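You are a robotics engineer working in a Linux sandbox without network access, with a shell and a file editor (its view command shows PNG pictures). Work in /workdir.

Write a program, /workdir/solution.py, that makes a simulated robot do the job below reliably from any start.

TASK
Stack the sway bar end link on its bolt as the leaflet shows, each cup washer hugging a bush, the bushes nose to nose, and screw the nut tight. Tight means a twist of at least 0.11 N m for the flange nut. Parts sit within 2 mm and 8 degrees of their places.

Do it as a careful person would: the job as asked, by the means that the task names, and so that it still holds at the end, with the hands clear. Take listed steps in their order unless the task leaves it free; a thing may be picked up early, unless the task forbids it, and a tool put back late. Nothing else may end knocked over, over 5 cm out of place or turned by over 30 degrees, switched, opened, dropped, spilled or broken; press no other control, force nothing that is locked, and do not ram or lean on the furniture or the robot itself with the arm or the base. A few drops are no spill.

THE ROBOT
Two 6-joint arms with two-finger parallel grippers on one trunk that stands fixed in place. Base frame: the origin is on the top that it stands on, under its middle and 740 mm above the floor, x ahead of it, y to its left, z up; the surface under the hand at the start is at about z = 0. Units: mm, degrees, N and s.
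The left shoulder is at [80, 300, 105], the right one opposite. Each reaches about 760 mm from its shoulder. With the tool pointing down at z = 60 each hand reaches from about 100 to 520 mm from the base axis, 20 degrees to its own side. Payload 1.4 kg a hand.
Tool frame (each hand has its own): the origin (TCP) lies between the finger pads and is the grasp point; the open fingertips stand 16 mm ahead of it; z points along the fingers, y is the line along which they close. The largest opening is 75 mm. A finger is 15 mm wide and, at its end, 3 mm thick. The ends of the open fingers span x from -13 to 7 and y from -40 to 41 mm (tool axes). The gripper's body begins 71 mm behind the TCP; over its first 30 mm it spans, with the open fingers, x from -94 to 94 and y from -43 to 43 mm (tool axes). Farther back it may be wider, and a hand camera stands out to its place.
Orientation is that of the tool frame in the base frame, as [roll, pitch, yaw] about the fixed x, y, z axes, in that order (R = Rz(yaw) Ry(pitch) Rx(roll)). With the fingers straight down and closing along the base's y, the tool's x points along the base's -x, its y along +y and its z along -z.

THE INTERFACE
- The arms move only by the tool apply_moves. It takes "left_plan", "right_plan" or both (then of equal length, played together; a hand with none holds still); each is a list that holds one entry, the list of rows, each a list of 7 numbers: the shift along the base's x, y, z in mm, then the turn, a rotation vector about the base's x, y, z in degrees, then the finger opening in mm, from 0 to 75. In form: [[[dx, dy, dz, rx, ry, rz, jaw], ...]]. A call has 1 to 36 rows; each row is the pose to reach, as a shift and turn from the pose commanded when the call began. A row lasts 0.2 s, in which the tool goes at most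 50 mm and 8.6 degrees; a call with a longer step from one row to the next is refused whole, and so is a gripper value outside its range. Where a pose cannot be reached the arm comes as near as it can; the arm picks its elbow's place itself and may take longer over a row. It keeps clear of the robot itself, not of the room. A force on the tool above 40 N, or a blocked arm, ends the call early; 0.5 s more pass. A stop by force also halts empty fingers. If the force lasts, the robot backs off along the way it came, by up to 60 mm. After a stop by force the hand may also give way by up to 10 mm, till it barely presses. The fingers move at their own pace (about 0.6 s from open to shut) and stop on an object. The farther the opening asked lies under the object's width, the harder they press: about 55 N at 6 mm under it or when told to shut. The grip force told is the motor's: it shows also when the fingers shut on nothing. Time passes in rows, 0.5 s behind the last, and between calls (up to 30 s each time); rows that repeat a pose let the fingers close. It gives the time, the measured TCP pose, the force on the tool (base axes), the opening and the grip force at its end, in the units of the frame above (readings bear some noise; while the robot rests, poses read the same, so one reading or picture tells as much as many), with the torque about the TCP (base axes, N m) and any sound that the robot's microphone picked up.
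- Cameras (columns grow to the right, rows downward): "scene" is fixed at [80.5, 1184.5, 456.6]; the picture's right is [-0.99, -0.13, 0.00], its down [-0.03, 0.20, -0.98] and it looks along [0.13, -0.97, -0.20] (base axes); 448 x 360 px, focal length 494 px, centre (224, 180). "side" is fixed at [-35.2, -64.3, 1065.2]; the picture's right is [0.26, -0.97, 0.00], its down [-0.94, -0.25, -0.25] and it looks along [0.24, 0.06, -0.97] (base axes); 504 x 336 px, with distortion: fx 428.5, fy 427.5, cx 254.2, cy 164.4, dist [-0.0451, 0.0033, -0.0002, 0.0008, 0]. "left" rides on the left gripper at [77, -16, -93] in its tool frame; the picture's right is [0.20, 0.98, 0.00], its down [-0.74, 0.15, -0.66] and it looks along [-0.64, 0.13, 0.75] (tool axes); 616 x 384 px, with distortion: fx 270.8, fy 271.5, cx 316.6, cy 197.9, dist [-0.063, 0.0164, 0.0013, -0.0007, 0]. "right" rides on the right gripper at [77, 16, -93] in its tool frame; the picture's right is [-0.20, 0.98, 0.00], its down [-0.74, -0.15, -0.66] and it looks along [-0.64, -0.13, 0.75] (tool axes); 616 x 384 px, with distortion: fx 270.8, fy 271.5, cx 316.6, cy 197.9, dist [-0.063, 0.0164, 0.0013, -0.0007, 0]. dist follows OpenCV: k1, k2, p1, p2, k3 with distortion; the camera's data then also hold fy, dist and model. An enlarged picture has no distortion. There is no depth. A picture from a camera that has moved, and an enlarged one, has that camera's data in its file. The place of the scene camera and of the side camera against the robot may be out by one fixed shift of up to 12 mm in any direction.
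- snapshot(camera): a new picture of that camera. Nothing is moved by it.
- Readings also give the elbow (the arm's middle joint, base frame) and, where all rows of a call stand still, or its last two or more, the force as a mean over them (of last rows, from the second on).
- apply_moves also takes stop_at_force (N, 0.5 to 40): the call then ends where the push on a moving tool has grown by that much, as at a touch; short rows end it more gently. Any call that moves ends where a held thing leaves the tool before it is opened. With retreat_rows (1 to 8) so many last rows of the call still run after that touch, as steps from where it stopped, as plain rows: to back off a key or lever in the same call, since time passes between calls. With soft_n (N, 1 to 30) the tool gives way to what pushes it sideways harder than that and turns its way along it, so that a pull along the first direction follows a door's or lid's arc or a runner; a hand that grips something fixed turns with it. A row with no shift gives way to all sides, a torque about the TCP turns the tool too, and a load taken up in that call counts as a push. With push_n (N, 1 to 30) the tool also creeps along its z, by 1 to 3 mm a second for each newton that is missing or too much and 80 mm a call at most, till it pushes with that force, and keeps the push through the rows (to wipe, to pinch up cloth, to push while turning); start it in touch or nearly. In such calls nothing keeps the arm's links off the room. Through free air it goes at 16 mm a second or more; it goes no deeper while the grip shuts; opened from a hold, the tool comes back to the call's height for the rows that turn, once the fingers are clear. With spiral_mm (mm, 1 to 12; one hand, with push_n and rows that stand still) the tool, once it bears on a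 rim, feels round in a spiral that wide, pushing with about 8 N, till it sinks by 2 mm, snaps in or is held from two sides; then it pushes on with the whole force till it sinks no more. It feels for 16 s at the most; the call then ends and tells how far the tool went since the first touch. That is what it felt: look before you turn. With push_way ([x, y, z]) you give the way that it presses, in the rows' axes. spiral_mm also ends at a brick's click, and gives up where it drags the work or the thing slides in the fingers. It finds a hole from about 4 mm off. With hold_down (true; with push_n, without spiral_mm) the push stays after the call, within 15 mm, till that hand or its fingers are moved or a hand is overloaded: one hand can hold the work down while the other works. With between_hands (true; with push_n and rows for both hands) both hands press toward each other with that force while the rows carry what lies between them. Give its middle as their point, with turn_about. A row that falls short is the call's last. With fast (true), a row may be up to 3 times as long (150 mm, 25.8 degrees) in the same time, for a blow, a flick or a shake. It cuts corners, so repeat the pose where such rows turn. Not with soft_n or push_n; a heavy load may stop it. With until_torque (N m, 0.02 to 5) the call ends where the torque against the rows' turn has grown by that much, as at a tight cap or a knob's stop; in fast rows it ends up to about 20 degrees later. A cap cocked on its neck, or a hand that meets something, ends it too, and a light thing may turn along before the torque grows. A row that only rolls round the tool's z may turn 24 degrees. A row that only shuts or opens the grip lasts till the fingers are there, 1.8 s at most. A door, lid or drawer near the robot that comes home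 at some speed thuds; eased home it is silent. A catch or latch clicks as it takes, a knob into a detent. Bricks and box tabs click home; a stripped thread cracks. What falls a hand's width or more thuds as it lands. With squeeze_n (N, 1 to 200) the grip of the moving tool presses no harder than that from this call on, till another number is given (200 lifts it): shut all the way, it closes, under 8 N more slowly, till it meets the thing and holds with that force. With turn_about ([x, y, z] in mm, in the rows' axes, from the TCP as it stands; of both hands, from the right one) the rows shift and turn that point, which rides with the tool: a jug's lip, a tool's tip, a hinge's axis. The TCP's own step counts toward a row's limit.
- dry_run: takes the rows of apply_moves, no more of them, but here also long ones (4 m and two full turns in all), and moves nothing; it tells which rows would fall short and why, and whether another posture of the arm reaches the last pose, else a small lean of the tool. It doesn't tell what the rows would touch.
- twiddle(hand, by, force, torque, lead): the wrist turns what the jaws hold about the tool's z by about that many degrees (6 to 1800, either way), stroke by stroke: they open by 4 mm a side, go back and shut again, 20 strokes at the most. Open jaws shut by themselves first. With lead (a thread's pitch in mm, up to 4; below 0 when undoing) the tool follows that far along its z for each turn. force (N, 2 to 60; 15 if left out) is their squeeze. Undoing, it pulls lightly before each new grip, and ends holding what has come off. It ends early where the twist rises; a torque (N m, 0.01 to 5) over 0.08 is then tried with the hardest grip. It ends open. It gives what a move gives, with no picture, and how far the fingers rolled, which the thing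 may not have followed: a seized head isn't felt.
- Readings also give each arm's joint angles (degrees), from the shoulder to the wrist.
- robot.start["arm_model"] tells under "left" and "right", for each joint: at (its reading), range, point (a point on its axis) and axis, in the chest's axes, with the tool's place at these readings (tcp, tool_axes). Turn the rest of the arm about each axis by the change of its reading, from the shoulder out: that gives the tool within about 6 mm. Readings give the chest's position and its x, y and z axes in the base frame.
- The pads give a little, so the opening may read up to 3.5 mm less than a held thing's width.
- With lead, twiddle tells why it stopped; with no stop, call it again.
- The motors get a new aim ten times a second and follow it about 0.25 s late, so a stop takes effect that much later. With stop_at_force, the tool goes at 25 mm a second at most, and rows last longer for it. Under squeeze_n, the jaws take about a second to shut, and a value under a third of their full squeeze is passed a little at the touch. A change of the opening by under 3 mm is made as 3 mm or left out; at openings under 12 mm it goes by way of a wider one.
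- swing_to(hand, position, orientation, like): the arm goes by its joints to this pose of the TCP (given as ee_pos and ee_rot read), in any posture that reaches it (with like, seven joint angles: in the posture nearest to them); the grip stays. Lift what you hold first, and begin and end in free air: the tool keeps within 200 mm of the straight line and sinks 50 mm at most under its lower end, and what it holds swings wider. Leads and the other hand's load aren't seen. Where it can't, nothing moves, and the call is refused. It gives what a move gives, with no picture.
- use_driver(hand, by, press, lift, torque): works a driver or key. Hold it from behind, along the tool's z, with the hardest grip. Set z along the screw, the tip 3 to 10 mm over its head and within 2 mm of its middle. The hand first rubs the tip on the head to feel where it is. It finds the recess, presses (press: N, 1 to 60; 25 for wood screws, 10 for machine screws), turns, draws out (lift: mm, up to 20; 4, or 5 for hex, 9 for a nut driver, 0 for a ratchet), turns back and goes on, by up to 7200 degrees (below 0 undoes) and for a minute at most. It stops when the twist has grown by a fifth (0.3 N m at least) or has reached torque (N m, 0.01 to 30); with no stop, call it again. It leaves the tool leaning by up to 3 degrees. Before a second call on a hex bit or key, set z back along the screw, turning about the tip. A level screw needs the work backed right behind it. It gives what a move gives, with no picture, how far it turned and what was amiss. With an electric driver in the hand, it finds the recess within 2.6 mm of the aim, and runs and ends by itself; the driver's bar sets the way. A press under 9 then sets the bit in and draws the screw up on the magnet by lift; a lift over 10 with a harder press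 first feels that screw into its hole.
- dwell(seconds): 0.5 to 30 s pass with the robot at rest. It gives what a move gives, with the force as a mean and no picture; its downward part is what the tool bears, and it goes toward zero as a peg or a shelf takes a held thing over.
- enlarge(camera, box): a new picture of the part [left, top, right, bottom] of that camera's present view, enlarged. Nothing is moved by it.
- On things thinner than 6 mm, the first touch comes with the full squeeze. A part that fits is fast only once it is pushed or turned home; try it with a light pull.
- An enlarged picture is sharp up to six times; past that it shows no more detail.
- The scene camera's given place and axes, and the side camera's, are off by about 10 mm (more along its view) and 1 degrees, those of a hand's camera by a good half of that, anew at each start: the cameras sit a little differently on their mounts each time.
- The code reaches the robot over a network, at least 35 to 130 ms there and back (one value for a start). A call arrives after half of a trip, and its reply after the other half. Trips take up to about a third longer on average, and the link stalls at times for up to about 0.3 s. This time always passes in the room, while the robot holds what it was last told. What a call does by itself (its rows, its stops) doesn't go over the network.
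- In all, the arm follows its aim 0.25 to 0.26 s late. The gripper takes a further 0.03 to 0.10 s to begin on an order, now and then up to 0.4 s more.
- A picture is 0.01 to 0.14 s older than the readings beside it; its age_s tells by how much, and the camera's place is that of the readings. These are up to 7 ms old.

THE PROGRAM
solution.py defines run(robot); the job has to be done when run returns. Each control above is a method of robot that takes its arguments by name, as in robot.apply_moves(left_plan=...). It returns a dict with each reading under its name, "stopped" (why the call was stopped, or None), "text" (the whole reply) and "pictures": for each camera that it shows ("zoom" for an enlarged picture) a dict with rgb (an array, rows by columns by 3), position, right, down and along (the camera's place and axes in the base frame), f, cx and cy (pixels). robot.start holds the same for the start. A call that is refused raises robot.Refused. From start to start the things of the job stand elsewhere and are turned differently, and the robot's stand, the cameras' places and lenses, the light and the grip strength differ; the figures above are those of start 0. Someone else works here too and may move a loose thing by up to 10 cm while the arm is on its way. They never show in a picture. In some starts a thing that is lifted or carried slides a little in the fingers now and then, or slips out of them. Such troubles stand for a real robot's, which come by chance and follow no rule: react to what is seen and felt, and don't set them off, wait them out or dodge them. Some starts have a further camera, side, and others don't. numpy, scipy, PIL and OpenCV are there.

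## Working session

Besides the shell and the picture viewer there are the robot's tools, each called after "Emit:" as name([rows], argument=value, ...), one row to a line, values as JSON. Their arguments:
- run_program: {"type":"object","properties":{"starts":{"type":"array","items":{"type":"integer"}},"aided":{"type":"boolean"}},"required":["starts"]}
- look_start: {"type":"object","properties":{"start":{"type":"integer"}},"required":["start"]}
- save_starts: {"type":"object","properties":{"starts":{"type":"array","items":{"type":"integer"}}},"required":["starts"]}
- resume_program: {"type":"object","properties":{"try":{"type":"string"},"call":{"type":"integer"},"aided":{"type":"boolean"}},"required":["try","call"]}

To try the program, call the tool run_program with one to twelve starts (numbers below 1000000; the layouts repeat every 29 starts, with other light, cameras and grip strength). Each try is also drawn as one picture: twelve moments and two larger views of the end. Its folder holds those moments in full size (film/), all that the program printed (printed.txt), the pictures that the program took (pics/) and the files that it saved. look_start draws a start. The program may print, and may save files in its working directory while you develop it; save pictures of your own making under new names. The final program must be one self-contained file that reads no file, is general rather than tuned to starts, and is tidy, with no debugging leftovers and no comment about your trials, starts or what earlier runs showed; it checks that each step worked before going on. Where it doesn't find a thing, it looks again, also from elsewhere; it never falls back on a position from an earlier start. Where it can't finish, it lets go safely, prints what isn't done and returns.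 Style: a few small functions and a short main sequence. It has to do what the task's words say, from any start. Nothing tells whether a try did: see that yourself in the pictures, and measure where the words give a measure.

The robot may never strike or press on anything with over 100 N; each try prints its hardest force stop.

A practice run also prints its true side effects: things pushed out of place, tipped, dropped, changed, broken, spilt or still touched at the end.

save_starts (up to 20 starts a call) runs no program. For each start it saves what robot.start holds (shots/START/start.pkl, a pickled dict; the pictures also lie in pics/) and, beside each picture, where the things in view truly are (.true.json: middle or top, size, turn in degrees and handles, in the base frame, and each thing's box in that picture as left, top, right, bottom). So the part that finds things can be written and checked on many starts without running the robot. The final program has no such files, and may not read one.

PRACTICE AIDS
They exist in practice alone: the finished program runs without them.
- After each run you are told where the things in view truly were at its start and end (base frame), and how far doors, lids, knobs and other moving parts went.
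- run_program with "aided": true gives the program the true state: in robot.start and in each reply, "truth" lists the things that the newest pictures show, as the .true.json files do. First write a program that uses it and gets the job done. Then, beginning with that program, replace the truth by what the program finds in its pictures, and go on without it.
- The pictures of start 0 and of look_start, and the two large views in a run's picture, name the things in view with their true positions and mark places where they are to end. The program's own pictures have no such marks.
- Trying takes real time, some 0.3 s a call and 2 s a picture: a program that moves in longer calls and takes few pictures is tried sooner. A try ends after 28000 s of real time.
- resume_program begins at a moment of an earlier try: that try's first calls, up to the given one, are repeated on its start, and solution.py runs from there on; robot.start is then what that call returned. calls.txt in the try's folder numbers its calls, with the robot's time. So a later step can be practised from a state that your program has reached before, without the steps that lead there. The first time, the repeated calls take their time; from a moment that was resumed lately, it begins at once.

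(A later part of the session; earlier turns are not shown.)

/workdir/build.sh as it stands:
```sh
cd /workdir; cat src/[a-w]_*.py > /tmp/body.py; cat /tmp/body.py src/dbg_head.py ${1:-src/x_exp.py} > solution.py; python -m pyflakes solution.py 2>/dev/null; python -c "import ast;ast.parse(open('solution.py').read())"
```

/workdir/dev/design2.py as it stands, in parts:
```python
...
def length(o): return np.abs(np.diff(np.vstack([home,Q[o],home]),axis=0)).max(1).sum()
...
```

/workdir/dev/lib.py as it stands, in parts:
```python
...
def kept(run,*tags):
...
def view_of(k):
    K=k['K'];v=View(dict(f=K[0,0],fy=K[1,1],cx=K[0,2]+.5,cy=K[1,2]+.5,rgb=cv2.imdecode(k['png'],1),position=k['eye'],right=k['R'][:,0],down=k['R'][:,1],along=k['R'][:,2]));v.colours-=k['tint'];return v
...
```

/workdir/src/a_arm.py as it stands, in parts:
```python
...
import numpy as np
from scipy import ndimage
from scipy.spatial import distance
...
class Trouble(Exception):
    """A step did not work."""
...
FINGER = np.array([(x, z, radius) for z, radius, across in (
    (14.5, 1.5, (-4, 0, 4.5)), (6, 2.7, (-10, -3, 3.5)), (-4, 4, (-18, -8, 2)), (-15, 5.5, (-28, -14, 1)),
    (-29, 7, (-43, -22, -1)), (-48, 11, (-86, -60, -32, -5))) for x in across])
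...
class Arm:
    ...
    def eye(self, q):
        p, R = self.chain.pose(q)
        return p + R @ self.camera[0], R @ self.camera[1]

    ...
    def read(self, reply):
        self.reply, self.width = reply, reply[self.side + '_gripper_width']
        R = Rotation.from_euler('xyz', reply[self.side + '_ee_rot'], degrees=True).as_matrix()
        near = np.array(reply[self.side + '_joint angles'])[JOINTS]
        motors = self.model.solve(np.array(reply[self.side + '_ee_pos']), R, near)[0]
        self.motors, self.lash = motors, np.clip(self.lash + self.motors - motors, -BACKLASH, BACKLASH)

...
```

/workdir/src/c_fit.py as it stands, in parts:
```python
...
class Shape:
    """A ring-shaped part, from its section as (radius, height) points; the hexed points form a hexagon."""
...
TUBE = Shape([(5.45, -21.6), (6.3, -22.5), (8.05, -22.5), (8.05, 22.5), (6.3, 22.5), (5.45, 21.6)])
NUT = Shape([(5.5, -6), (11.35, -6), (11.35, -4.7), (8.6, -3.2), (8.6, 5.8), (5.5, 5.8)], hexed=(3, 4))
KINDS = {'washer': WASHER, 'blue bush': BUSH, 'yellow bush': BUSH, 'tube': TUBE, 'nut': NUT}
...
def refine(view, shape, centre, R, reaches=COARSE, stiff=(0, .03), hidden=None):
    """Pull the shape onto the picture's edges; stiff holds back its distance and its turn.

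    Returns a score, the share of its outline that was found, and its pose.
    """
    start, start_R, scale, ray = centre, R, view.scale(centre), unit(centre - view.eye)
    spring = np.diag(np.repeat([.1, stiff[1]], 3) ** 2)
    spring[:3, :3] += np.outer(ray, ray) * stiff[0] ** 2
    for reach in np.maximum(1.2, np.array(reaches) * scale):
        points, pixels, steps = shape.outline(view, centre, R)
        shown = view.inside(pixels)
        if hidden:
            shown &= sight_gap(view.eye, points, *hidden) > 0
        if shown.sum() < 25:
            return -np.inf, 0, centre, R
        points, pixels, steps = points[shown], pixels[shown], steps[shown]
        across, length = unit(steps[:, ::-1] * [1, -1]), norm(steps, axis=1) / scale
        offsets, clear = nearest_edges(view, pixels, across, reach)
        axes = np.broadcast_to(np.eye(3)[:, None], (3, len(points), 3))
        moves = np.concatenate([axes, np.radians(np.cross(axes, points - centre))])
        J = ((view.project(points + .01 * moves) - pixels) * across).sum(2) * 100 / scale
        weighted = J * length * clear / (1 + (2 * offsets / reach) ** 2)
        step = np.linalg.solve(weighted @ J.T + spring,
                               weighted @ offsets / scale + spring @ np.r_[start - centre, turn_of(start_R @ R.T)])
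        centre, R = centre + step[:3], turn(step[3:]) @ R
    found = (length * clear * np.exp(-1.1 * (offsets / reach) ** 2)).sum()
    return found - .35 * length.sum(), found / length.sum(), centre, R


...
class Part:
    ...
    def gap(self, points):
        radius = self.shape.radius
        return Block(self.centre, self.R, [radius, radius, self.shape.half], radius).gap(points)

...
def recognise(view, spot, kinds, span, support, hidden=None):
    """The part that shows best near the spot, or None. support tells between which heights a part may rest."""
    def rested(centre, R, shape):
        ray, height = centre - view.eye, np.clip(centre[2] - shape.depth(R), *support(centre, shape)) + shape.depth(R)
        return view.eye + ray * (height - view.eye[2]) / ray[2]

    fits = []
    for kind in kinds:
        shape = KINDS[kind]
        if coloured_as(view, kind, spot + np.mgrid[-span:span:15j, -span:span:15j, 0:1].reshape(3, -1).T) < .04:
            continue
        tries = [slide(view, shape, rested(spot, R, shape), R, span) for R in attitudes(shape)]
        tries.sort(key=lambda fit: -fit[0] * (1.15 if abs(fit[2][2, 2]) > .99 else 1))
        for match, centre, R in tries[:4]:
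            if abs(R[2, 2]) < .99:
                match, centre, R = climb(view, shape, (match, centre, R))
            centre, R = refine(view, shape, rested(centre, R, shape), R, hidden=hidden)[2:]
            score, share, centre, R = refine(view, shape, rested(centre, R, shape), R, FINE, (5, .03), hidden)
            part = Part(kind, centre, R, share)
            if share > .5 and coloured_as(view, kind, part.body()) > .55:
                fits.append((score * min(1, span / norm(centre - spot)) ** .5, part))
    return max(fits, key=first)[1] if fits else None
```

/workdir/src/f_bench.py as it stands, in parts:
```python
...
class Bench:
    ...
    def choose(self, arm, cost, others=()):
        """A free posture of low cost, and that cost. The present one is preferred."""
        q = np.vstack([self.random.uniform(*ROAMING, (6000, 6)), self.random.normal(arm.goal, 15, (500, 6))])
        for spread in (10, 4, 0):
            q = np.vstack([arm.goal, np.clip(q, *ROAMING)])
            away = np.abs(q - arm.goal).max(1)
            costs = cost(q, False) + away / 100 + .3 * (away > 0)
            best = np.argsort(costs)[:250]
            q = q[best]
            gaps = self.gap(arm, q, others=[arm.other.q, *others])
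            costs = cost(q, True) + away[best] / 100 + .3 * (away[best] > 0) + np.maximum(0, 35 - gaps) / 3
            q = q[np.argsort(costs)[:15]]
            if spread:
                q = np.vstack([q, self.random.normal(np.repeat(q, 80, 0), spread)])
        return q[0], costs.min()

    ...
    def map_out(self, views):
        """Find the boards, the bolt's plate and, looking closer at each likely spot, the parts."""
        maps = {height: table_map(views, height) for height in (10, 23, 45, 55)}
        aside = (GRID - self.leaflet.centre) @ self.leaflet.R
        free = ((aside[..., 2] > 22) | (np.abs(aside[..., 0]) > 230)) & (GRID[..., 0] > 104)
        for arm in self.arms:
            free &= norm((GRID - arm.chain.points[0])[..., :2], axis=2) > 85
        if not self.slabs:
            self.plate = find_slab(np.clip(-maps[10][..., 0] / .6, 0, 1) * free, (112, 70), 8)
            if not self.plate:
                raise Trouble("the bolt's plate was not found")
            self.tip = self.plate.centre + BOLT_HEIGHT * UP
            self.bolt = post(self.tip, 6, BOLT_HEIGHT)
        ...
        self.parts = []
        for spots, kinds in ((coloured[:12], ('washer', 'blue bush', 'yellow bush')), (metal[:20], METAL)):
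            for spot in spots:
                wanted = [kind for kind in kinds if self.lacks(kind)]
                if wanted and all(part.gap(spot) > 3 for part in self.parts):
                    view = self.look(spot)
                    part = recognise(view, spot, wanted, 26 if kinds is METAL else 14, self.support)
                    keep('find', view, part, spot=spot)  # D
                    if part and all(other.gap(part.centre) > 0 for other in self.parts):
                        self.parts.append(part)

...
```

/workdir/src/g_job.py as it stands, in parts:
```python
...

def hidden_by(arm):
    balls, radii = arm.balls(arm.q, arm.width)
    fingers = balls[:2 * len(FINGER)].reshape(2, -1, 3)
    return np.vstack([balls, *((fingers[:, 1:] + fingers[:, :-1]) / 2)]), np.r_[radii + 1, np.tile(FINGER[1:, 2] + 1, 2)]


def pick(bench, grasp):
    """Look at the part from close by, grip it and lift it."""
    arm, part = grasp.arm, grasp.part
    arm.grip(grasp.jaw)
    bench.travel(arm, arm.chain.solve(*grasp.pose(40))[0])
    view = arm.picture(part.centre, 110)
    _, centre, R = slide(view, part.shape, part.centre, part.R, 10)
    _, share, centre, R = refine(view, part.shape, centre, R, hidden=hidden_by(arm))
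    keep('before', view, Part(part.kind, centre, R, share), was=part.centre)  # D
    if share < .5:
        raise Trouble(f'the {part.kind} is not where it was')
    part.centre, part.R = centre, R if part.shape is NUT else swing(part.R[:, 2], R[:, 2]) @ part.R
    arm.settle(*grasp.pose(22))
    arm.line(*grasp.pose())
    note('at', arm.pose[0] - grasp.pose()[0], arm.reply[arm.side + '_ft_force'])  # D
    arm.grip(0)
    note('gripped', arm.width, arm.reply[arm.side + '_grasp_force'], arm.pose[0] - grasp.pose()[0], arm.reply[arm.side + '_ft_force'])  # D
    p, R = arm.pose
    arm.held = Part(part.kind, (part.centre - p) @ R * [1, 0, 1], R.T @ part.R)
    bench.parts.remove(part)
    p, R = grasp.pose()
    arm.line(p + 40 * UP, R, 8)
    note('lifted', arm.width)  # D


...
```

View /workdir/dev/m.png

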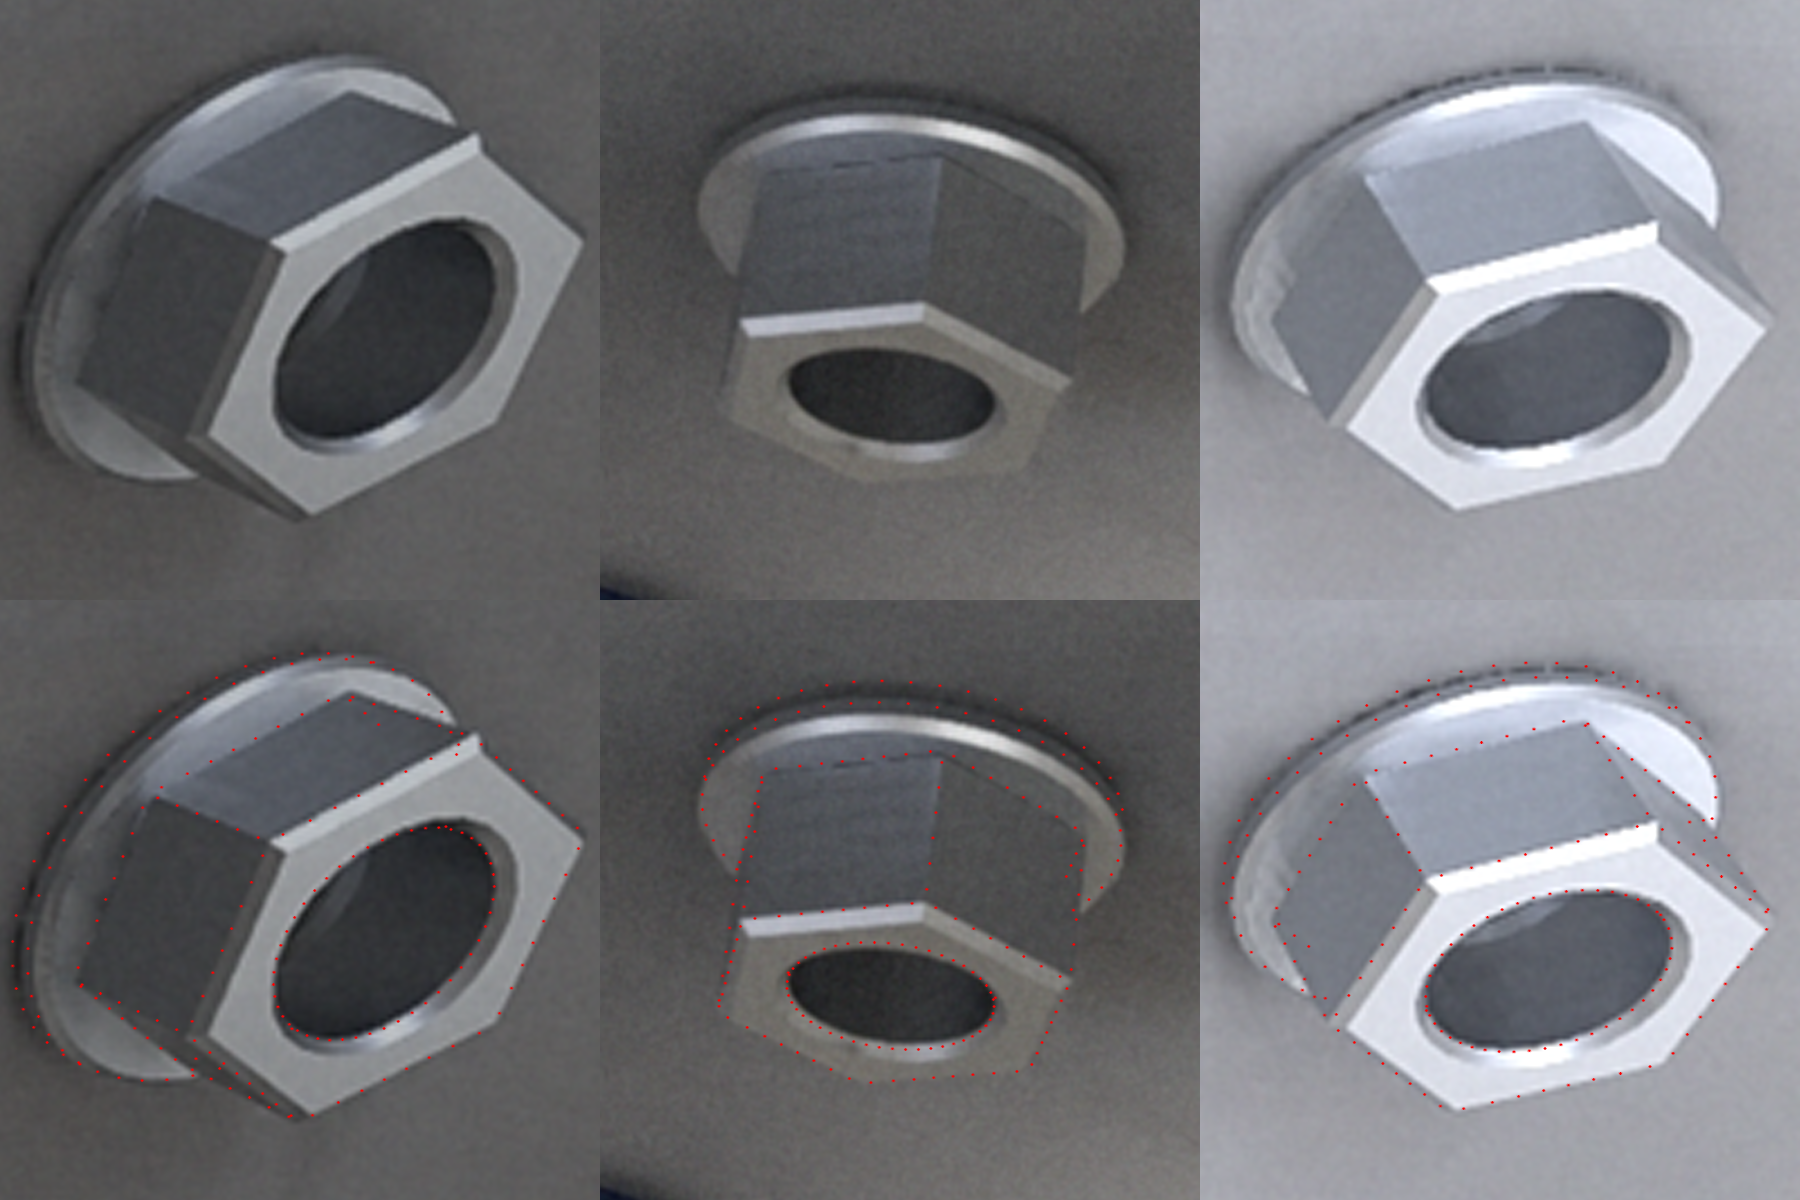

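```bash
cd /workdir; python - <<'E'
s=open('src/c_fit.py').read()
s=s.replace("NUT = Shape([(5.5, -6), (11.35, -6), (11.35, -4.7), (8.6, -3.2), (8.6, 5.8), (5.5, 5.8)], hexed=(3, 4))",
"NUT = Shape([(5.15, -5.4), (5.7, -6), (11.1, -6), (11.1, -4.5), (8.5, -3.1), (8.5, 5.45), (7.95, 6), (5.7, 6),\n             (5.15, 5.45)], hexed=(4, 5, 6))")
s=s.replace("""    found = (length * clear * np.exp(-1.1 * (offsets / reach) ** 2)).sum()
    return found - .35 * length.sum(), found / length.sum(), centre, R
""","""    found = length * clear * np.exp(-1.1 * (offsets / reach) ** 2)
    shares = linalg.eigvalsh(across.T * found @ across, across.T * length @ across + np.eye(2))
    return (shares.prod() ** .5 - .3) * length.sum(), shares.prod() ** .5, centre, R
""").replace("shares.prod() ** .5 - .3) * length.sum(), shares.prod() ** .5","share - .3) * length.sum(), share").replace("    return (share - .3)","    share = np.sqrt(abs(shares.prod()))\n    return (share - .3)")
s=s.replace("if share > .5 and coloured_as","if share > .45 and coloured_as")
open('src/c_fit.py','w').write(s)
s=open('src/a_arm.py').read()
s=s.replace("from scipy import ndimage","from scipy import linalg, ndimage")
open('src/a_arm.py','w').write(s)
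s=open('src/g_job.py').read()
s=s.replace('''def hidden_by(arm):
    balls, radii = arm.balls(arm.q, arm.width)
    fingers = balls[:2 * len(FINGER)].reshape(2, -1, 3)
    return np.vstack([balls, *((fingers[:, 1:] + fingers[:, :-1]) / 2)]), np.r_[radii + 1, np.tile(FINGER[1:, 2] + 1, 2)]
''','''def hidden_by(arm):
    """Close-set balls that fill the arm's fingers."""
    (p, R), rows = arm.pose, []
    for z in np.arange(14.5, -40, -2.5):
        radius, low, high = [np.interp(-z, [-14.5, -6, 4, 15, 29, 48], values) for values in (
            (1.5, 2.7, 4, 5.5, 7, 11), (-4, -10, -18, -28, -43, -86), (4.5, 3.5, 2, 1, -1, -5))]
        rows += [(x, side * (arm.width / 2 + radius), z, radius + 1.2) for x in np.linspace(low, high, 6) for side in (-1, 1)]
    rows = np.array(rows)
    return p + rows[:, :3] @ R.T, rows[:, 3]
''')
s=s.replace("if share < .5:\n        raise Trouble(f'the {part.kind} is not","if share < .42:\n        raise Trouble(f'the {part.kind} is not")
open('src/g_job.py','w').write(s)
s=open('src/f_bench.py').read()
s=s.replace("(aside[..., 2] > 22)","(aside[..., 2] > 28)")
s=s.replace("part and all(other.gap(part.centre) > 0 for other in self.parts)","part and all(other.gap(part.centre) > 5 for other in self.parts + [self.leaflet])")
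s=s.replace("away / 100 + .3 * (away > 0)","away / 100 + .5 * (away > 0)").replace("away[best] / 100 + .3 * (away[best] > 0)","away[best] / 100 + .5 * (away[best] > 0)")
open('src/f_bench.py','w').write(s)
E
sh build.sh; cd dev; python - <<'E'
from lib import *
for k in kept('011_*','find','before'):
    if k['part']:
        v=view_of(k);kind,c,R,sh=k['part'];r=refine(v,KINDS[kind],c,R);print(k['s'],k['call'],kind,round(sh,2),round(r[1],2),round(r[0]),r[2]-c)
E
```

```text
10 65 yellow bush 0.83 0.82 108 [ 0.03 -0.02 -0.05]
10 68 blue bush 0.82 0.81 189 [ 0.02  0.02 -0.04]
10 77 yellow bush 0.79 0.78 163 [-0.01  0.    0.01]
10 80 blue bush 0.79 0.79 100 [ 0.01 -0.01 -0.01]
10 89 nut 0.59 0.7 132 [-0.63 -1.28  1.64]
10 92 tube 0.59 0.69 74 [ 1.66 -1.17 -1.84]
10 95 nut 0.53 0.24 -9 [-0.4  -0.12  0.38]
10 116 nut 0.52 0.38 16 [ 1.62 -0.02 -1.66]
10 119 tube 0.56 0.55 43 [ 0.17 -0.04 -0.18]
10 146 blue bush 0 0.72 114 [ 1.63 -0.39 -1.03]
10 167 tube 0 0.7 74 [ 1.5  -0.31 -0.87]
10 174 yellow bush 0 0.74 86 [0.31 0.09 0.16]
10 182 nut 0 0.65 87 [ 0.57 -1.3  -0.53]
3 65 yellow bush 0.52 0.82 116 [-3.57 -0.27  4.87]
3 68 yellow bush 0.82 0.81 194 [ 0.13 -0.14 -0.24]
3 71 washer 0.84 0.84 170 [-0.05  0.15  0.23]
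3 74 washer 0.75 0.74 94 [0.01 0.16 0.21]
3 77 washer 0.75 0.76 150 [-0.01  0.22  0.23]
3 78 washer 0.76 0.75 100 [-0.03  0.1   0.18]
3 81 blue bush 0.75 0.81 174 [ 0.95  1.39 -1.62]
3 87 tube 0.6 0.78 104 [ 1.61  1.78 -2.49]
3 112 tube 0.55 0.54 46 [-0.07  0.5   0.63]
3 115 nut 0.52 0.22 -12 [-4.22  1.07  3.97]
3 124 nut 0.62 0.29 -1 [-2.55 -0.56  2.33]
3 160 washer 0 0.82 145 [-0.05  0.11  0.12]
3 167 blue bush 0 0.81 145 [ 2.06  1.29 -1.55]
3 179 washer 0 0.75 78 [-1.04 -0.33  0.8 ]
3 188 yellow bush 0 0.82 107 [-0.83 -3.2   1.77]
3 196 nut 0 0.2 -19 [-2.53  0.15  2.72]
```

Emit:
run_program(starts=[3,10,1,7,2,22])

```text
start 3: the program ran to its end; ended at 297 s after 171 calls; force stops 0; side effects: none; picture: runs/012_start3/film.png
truly, at the start (base frame, mm): cup washer middle [200.0, 139.0, 27.0], turned -114.0 degrees; blue link bush middle [393.0, -49.0, 10.0], turned -165.0 degrees; blue link bush middle [287.0, -267.0, 22.0], turned -77.0 degrees; cup washer middle [175.0, 84.0, 24.0], turned -114.0 degrees; spacer tube middle [373.0, 5.0, 23.0], turned -18.0 degrees; cup washer middle [226.0, 61.0, 27.0], turned -114.0 degrees; yellow link bush middle [327.0, -381.0, 10.0], turned -126.0 degrees; yellow link bush middle [341.0, -254.0, 22.0], turned -77.0 degrees; cup washer middle [251.0, 116.0, 24.0], turned -114.0 degrees; flange nut middle [375.0, 349.0, 6.0], turned -11.0 degrees; bush board middle [301.0, -202.0, 11.0], turned -77.0 degrees; end link leaflet middle [571.0, -64.0, 133.0], turned -87.0 degrees; washer board middle [201.0, 72.0, 15.0], turned -114.0 degrees
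truly, at the end (base frame, mm): cup washer middle [198.0, 139.0, 27.0], turned -114.0 degrees; blue link bush middle [393.0, -49.0, 10.0], turned -165.0 degrees; blue link bush middle [287.0, -267.0, 22.0], turned -77.0 degrees; cup washer middle [175.0, 83.0, 24.0], turned -117.0 degrees; spacer tube middle [373.0, 5.0, 23.0], turned -18.0 degrees; cup washer middle [226.0, 61.0, 27.0], turned -114.0 degrees; yellow link bush middle [327.0, -381.0, 10.0], turned -126.0 degrees; yellow link bush middle [341.0, -254.0, 22.0], turned -77.0 degrees; cup washer middle [251.0, 116.0, 24.0], turned -114.0 degrees; flange nut middle [375.0, 350.0, 6.0], turned -9.0 degrees; bush board middle [301.0, -202.0, 11.0], turned -77.0 degrees; washer board middle [201.0, 72.0, 15.0], turned -114.0 degrees; end link leaflet middle [571.0, -64.0, 133.0], turned -87.0 degrees

start 10: the program ran to its end; ended at 399 s after 252 calls; force stops 0; side effects: none; picture: runs/012_start10/film.png
truly, at the start (base frame, mm): cup washer middle [284.0, 197.0, 27.0], turned -126.0 degrees; blue link bush middle [216.0, -160.0, 10.0], turned -87.0 degrees; blue link bush middle [274.0, -357.0, 22.0], turned -100.0 degrees; cup washer middle [249.0, 148.0, 24.0], turned -126.0 degrees; spacer tube middle [418.0, -7.0, 23.0], turned 13.0 degrees; cup washer middle [294.0, 115.0, 27.0], turned -126.0 degrees; yellow link bush middle [378.0, -28.0, 10.0], turned -175.0 degrees; yellow link bush middle [329.0, -367.0, 22.0], turned -100.0 degrees; cup washer middle [330.0, 164.0, 24.0], turned -126.0 degrees; flange nut middle [206.0, -94.0, 6.0], turned 172.0 degrees; bush board middle [313.0, -303.0, 11.0], turned -100.0 degrees; washer board middle [272.0, 132.0,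 15.0], turned -126.0 degrees; end link leaflet middle [585.0, 84.0, 133.0], turned -83.0 degrees
truly, at the end (base frame, mm): cup washer middle [284.0, 197.0, 27.0], turned -126.0 degrees; blue link bush middle [218.0, -163.0, 10.0], turned -74.0 degrees; blue link bush middle [274.0, -357.0, 22.0], turned -100.0 degrees; cup washer middle [248.0, 149.0, 25.0], turned -125.0 degrees; spacer tube middle [419.0, -6.0, 23.0], turned 10.0 degrees; cup washer middle [294.0, 116.0, 27.0], turned -126.0 degrees; yellow link bush middle [378.0, -28.0, 10.0], turned -175.0 degrees; yellow link bush middle [329.0, -367.0, 22.0], turned -100.0 degrees; cup washer middle [329.0, 164.0, 24.0], turned -126.0 degrees; flange nut middle [206.0, -94.0, 6.0], turned 172.0 degrees; washer board middle [271.0, 132.0, 15.0], turned -126.0 degrees; bush board middle [313.0, -303.0, 11.0], turned -100.0 degrees; end link leaflet middle [585.0, 84.0, 133.0], turned -83.0 degrees

start 1: the program ran to its end; ended at 298 s after 173 calls; force stops 0; side effects: none; picture: runs/012_start1/film.png
truly, at the start (base frame, mm): cup washer middle [159.0, 456.0, 27.0], turned -55.0 degrees; blue link bush middle [250.0, 12.0, 14.0], turned 94.0 degrees; blue link bush middle [297.0, -96.0, 22.0], turned -89.0 degrees; cup washer middle [194.0, 406.0, 24.0], turned -55.0 degrees; spacer tube middle [204.0, 35.0, 23.0], turned 6.0 degrees; cup washer middle [240.0, 439.0, 27.0], turned -55.0 degrees; yellow link bush middle [199.0, -7.0, 10.0], turned -74.0 degrees; yellow link bush middle [353.0, -95.0, 22.0], turned -89.0 degrees; cup washer middle [205.0, 488.0, 24.0], turned -55.0 degrees; flange nut middle [440.0, 571.0, 6.0], turned -51.0 degrees; washer board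 middle [217.0, 423.0, 15.0], turned -55.0 degrees; bush board middle [324.0, -35.0, 11.0], turned -89.0 degrees; nylon cam middle [360.0, 1005.0, 13.0], turned -90.0 degrees
truly, at the end (base frame, mm): cup washer middle [159.0, 454.0, 27.0], turned -55.0 degrees; blue link bush middle [250.0, 12.0, 14.0], turned 94.0 degrees; blue link bush middle [297.0, -96.0, 22.0], turned -89.0 degrees; cup washer middle [193.0, 406.0, 24.0], turned -55.0 degrees; spacer tube middle [204.0, 35.0, 23.0], turned 6.0 degrees; cup washer middle [235.0, 434.0, 29.0], turned -52.0 degrees; yellow link bush middle [199.0, -7.0, 10.0], turned -74.0 degrees; yellow link bush middle [353.0, -95.0, 22.0], turned -89.0 degrees; cup washer middle [205.0, 487.0, 24.0], turned -57.0 degrees; flange nut middle [441.0, 571.0, 6.0], turned -50.0 degrees; bush board middle [324.0, -35.0, 11.0], turned -89.0 degrees; washer board middle [216.0, 422.0, 15.0], turned -55.0 degrees; end link leaflet middle [522.0, 160.0, 133.0], turned -96.0 degrees; nylon cam middle [360.0, 1005.0, 13.0], turned -90.0 degrees

start 7: the program ran to its end; ended at 346 s after 214 calls; force stops 0; side effects: none; picture: runs/012_start7/film.png
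truly, at the start (base frame, mm): cup washer middle [297.0, 260.0, 27.0], turned -90.0 degrees; blue link bush middle [329.0, -418.0, 10.0], turned -93.0 degrees; blue link bush middle [371.0, -334.0, 22.0], turned -84.0 degrees; cup washer middle [297.0, 200.0, 24.0], turned -90.0 degrees; spacer tube middle [336.0, 48.0, 8.0], turned 1.0 degrees; cup washer middle [353.0, 200.0, 27.0], turned -90.0 degrees; yellow link bush middle [470.0, -278.0, 10.0], turned 160.0 degrees; yellow link bush middle [427.0, -328.0, 22.0], turned -84.0 degrees; cup washer middle [353.0, 260.0, 24.0], turned -90.0 degrees; flange nut middle [162.0, 247.0, 6.0], turned 34.0 degrees; bush board middle [392.0, -271.0, 11.0], turned -84.0 degrees; washer board middle [325.0, 200.0, 15.0], turned -90.0 degrees; end link leaflet middle [520.0, 64.0, 133.0], turned -84.0 degrees
truly, at the end (base frame, mm): cup washer middle [293.0, 260.0, 27.0], turned -92.0 degrees; blue link bush middle [331.0, -418.0, 10.0], turned -93.0 degrees; blue link bush middle [370.0, -334.0, 22.0], turned -84.0 degrees; cup washer middle [295.0, 200.0, 24.0], turned -89.0 degrees; spacer tube middle [336.0, 48.0, 8.0], turned 1.0 degrees; cup washer middle [351.0, 201.0, 27.0], turned -89.0 degrees; yellow link bush middle [470.0, -278.0, 10.0], turned 160.0 degrees; yellow link bush middle [426.0, -329.0, 22.0], turned -84.0 degrees; cup washer middle [349.0, 260.0, 24.0], turned -94.0 degrees; flange nut middle [162.0, 247.0, 6.0], turned 34.0 degrees; bush board middle [392.0, -271.0, 11.0], turned -84.0 degrees; washer board middle [323.0, 200.0, 15.0], turned -89.0 degrees; end link leaflet middle [520.0, 64.0, 133.0], turned -84.0 degrees

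start 2: the program ran to its end; ended at 355 s after 209 calls; force stops 0; side effects: none; picture: runs/012_start2/film.png
truly, at the start (base frame, mm): cup washer middle [345.0, 230.0, 27.0], turned -123.0 degrees; blue link bush middle [224.0, -127.0, 10.0], turned -15.0 degrees; blue link bush middle [354.0, -334.0, 22.0], turned -66.0 degrees; cup washer middle [313.0, 179.0, 24.0], turned -123.0 degrees; spacer tube middle [367.0, -12.0, 23.0], turned -50.0 degrees; cup washer middle [360.0, 149.0, 27.0], turned -123.0 degrees; yellow link bush middle [434.0, -211.0, 10.0], turned 97.0 degrees; yellow link bush middle [405.0, -311.0, 22.0], turned -66.0 degrees; cup washer middle [392.0, 199.0, 24.0], turned -123.0 degrees; flange nut middle [265.0, -80.0, 11.0], turned 31.0 degrees; bush board middle [355.0, -268.0, 11.0], turned -66.0 degrees; washer board middle [336.0, 164.0, 15.0], turned -123.0 degrees; end link leaflet middle [594.0, 19.0, 133.0], turned -94.0 degrees
truly, at the end (base frame, mm): cup washer middle [345.0, 231.0, 27.0], turned -124.0 degrees; blue link bush middle [222.0, -128.0, 10.0], turned -15.0 degrees; blue link bush middle [354.0, -334.0, 22.0], turned -66.0 degrees; cup washer middle [311.0, 182.0, 24.0], turned -121.0 degrees; spacer tube middle [367.0, -12.0, 23.0], turned -49.0 degrees; cup washer middle [351.0, 145.0, 25.0], turned -92.0 degrees; yellow link bush middle [434.0, -211.0, 10.0], turned 97.0 degrees; yellow link bush middle [405.0, -311.0, 22.0], turned -66.0 degrees; cup washer middle [390.0, 200.0, 24.0], turned -124.0 degrees; flange nut middle [265.0, -80.0, 11.0], turned 31.0 degrees; washer board middle [335.0, 166.0, 15.0], turned -123.0 degrees; end link leaflet middle [594.0, 19.0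, 133.0], turned -94.0 degrees; bush board middle [355.0, -268.0, 11.0], turned -66.0 degrees

start 22: the program ran to its end; ended at 365 s after 225 calls; force stops 0; side effects: none; picture: runs/012_start22/film.png
truly, at the start (base frame, mm): cup washer middle [225.0, 163.0, 27.0], turned -62.0 degrees; blue link bush middle [426.0, -486.0, 10.0], turned 2.0 degrees; blue link bush middle [185.0, -402.0, 22.0], turned -120.0 degrees; cup washer middle [253.0, 110.0, 24.0], turned -62.0 degrees; spacer tube middle [433.0, -252.0, 23.0], turned 153.0 degrees; cup washer middle [302.0, 137.0, 27.0], turned -62.0 degrees; yellow link bush middle [223.0, -88.0, 10.0], turned -139.0 degrees; yellow link bush middle [234.0, -430.0, 22.0], turned -120.0 degrees; cup washer middle [274.0, 190.0, 24.0], turned -62.0 degrees; flange nut middle [386.0, -86.0, 6.0], turned 90.0 degrees; bush board middle [240.0, -364.0, 11.0], turned -120.0 degrees; washer board middle [278.0, 124.0, 15.0], turned -62.0 degrees
truly, at the end (base frame, mm): cup washer middle [225.0, 163.0, 27.0], turned -62.0 degrees; blue link bush middle [426.0, -485.0, 10.0], turned 0.0 degrees; blue link bush middle [185.0, -401.0, 22.0], turned -120.0 degrees; cup washer middle [253.0, 110.0, 24.0], turned -62.0 degrees; spacer tube middle [434.0, -252.0, 23.0], turned 152.0 degrees; cup washer middle [302.0, 137.0, 27.0], turned -62.0 degrees; yellow link bush middle [223.0, -88.0, 10.0], turned -139.0 degrees; yellow link bush middle [232.0, -429.0, 22.0], turned -122.0 degrees; cup washer middle [274.0, 190.0, 24.0], turned -62.0 degrees; flange nut middle [385.0, -88.0, 6.0], turned 88.0 degrees; end link leaflet middle [581.0, -150.0, 133.0], turned -84.0 degrees; washer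 board middle [278.0, 124.0, 15.0], turned -62.0 degrees; bush board middle [239.0, -363.0, 11.0], turned -120.0 degrees
```

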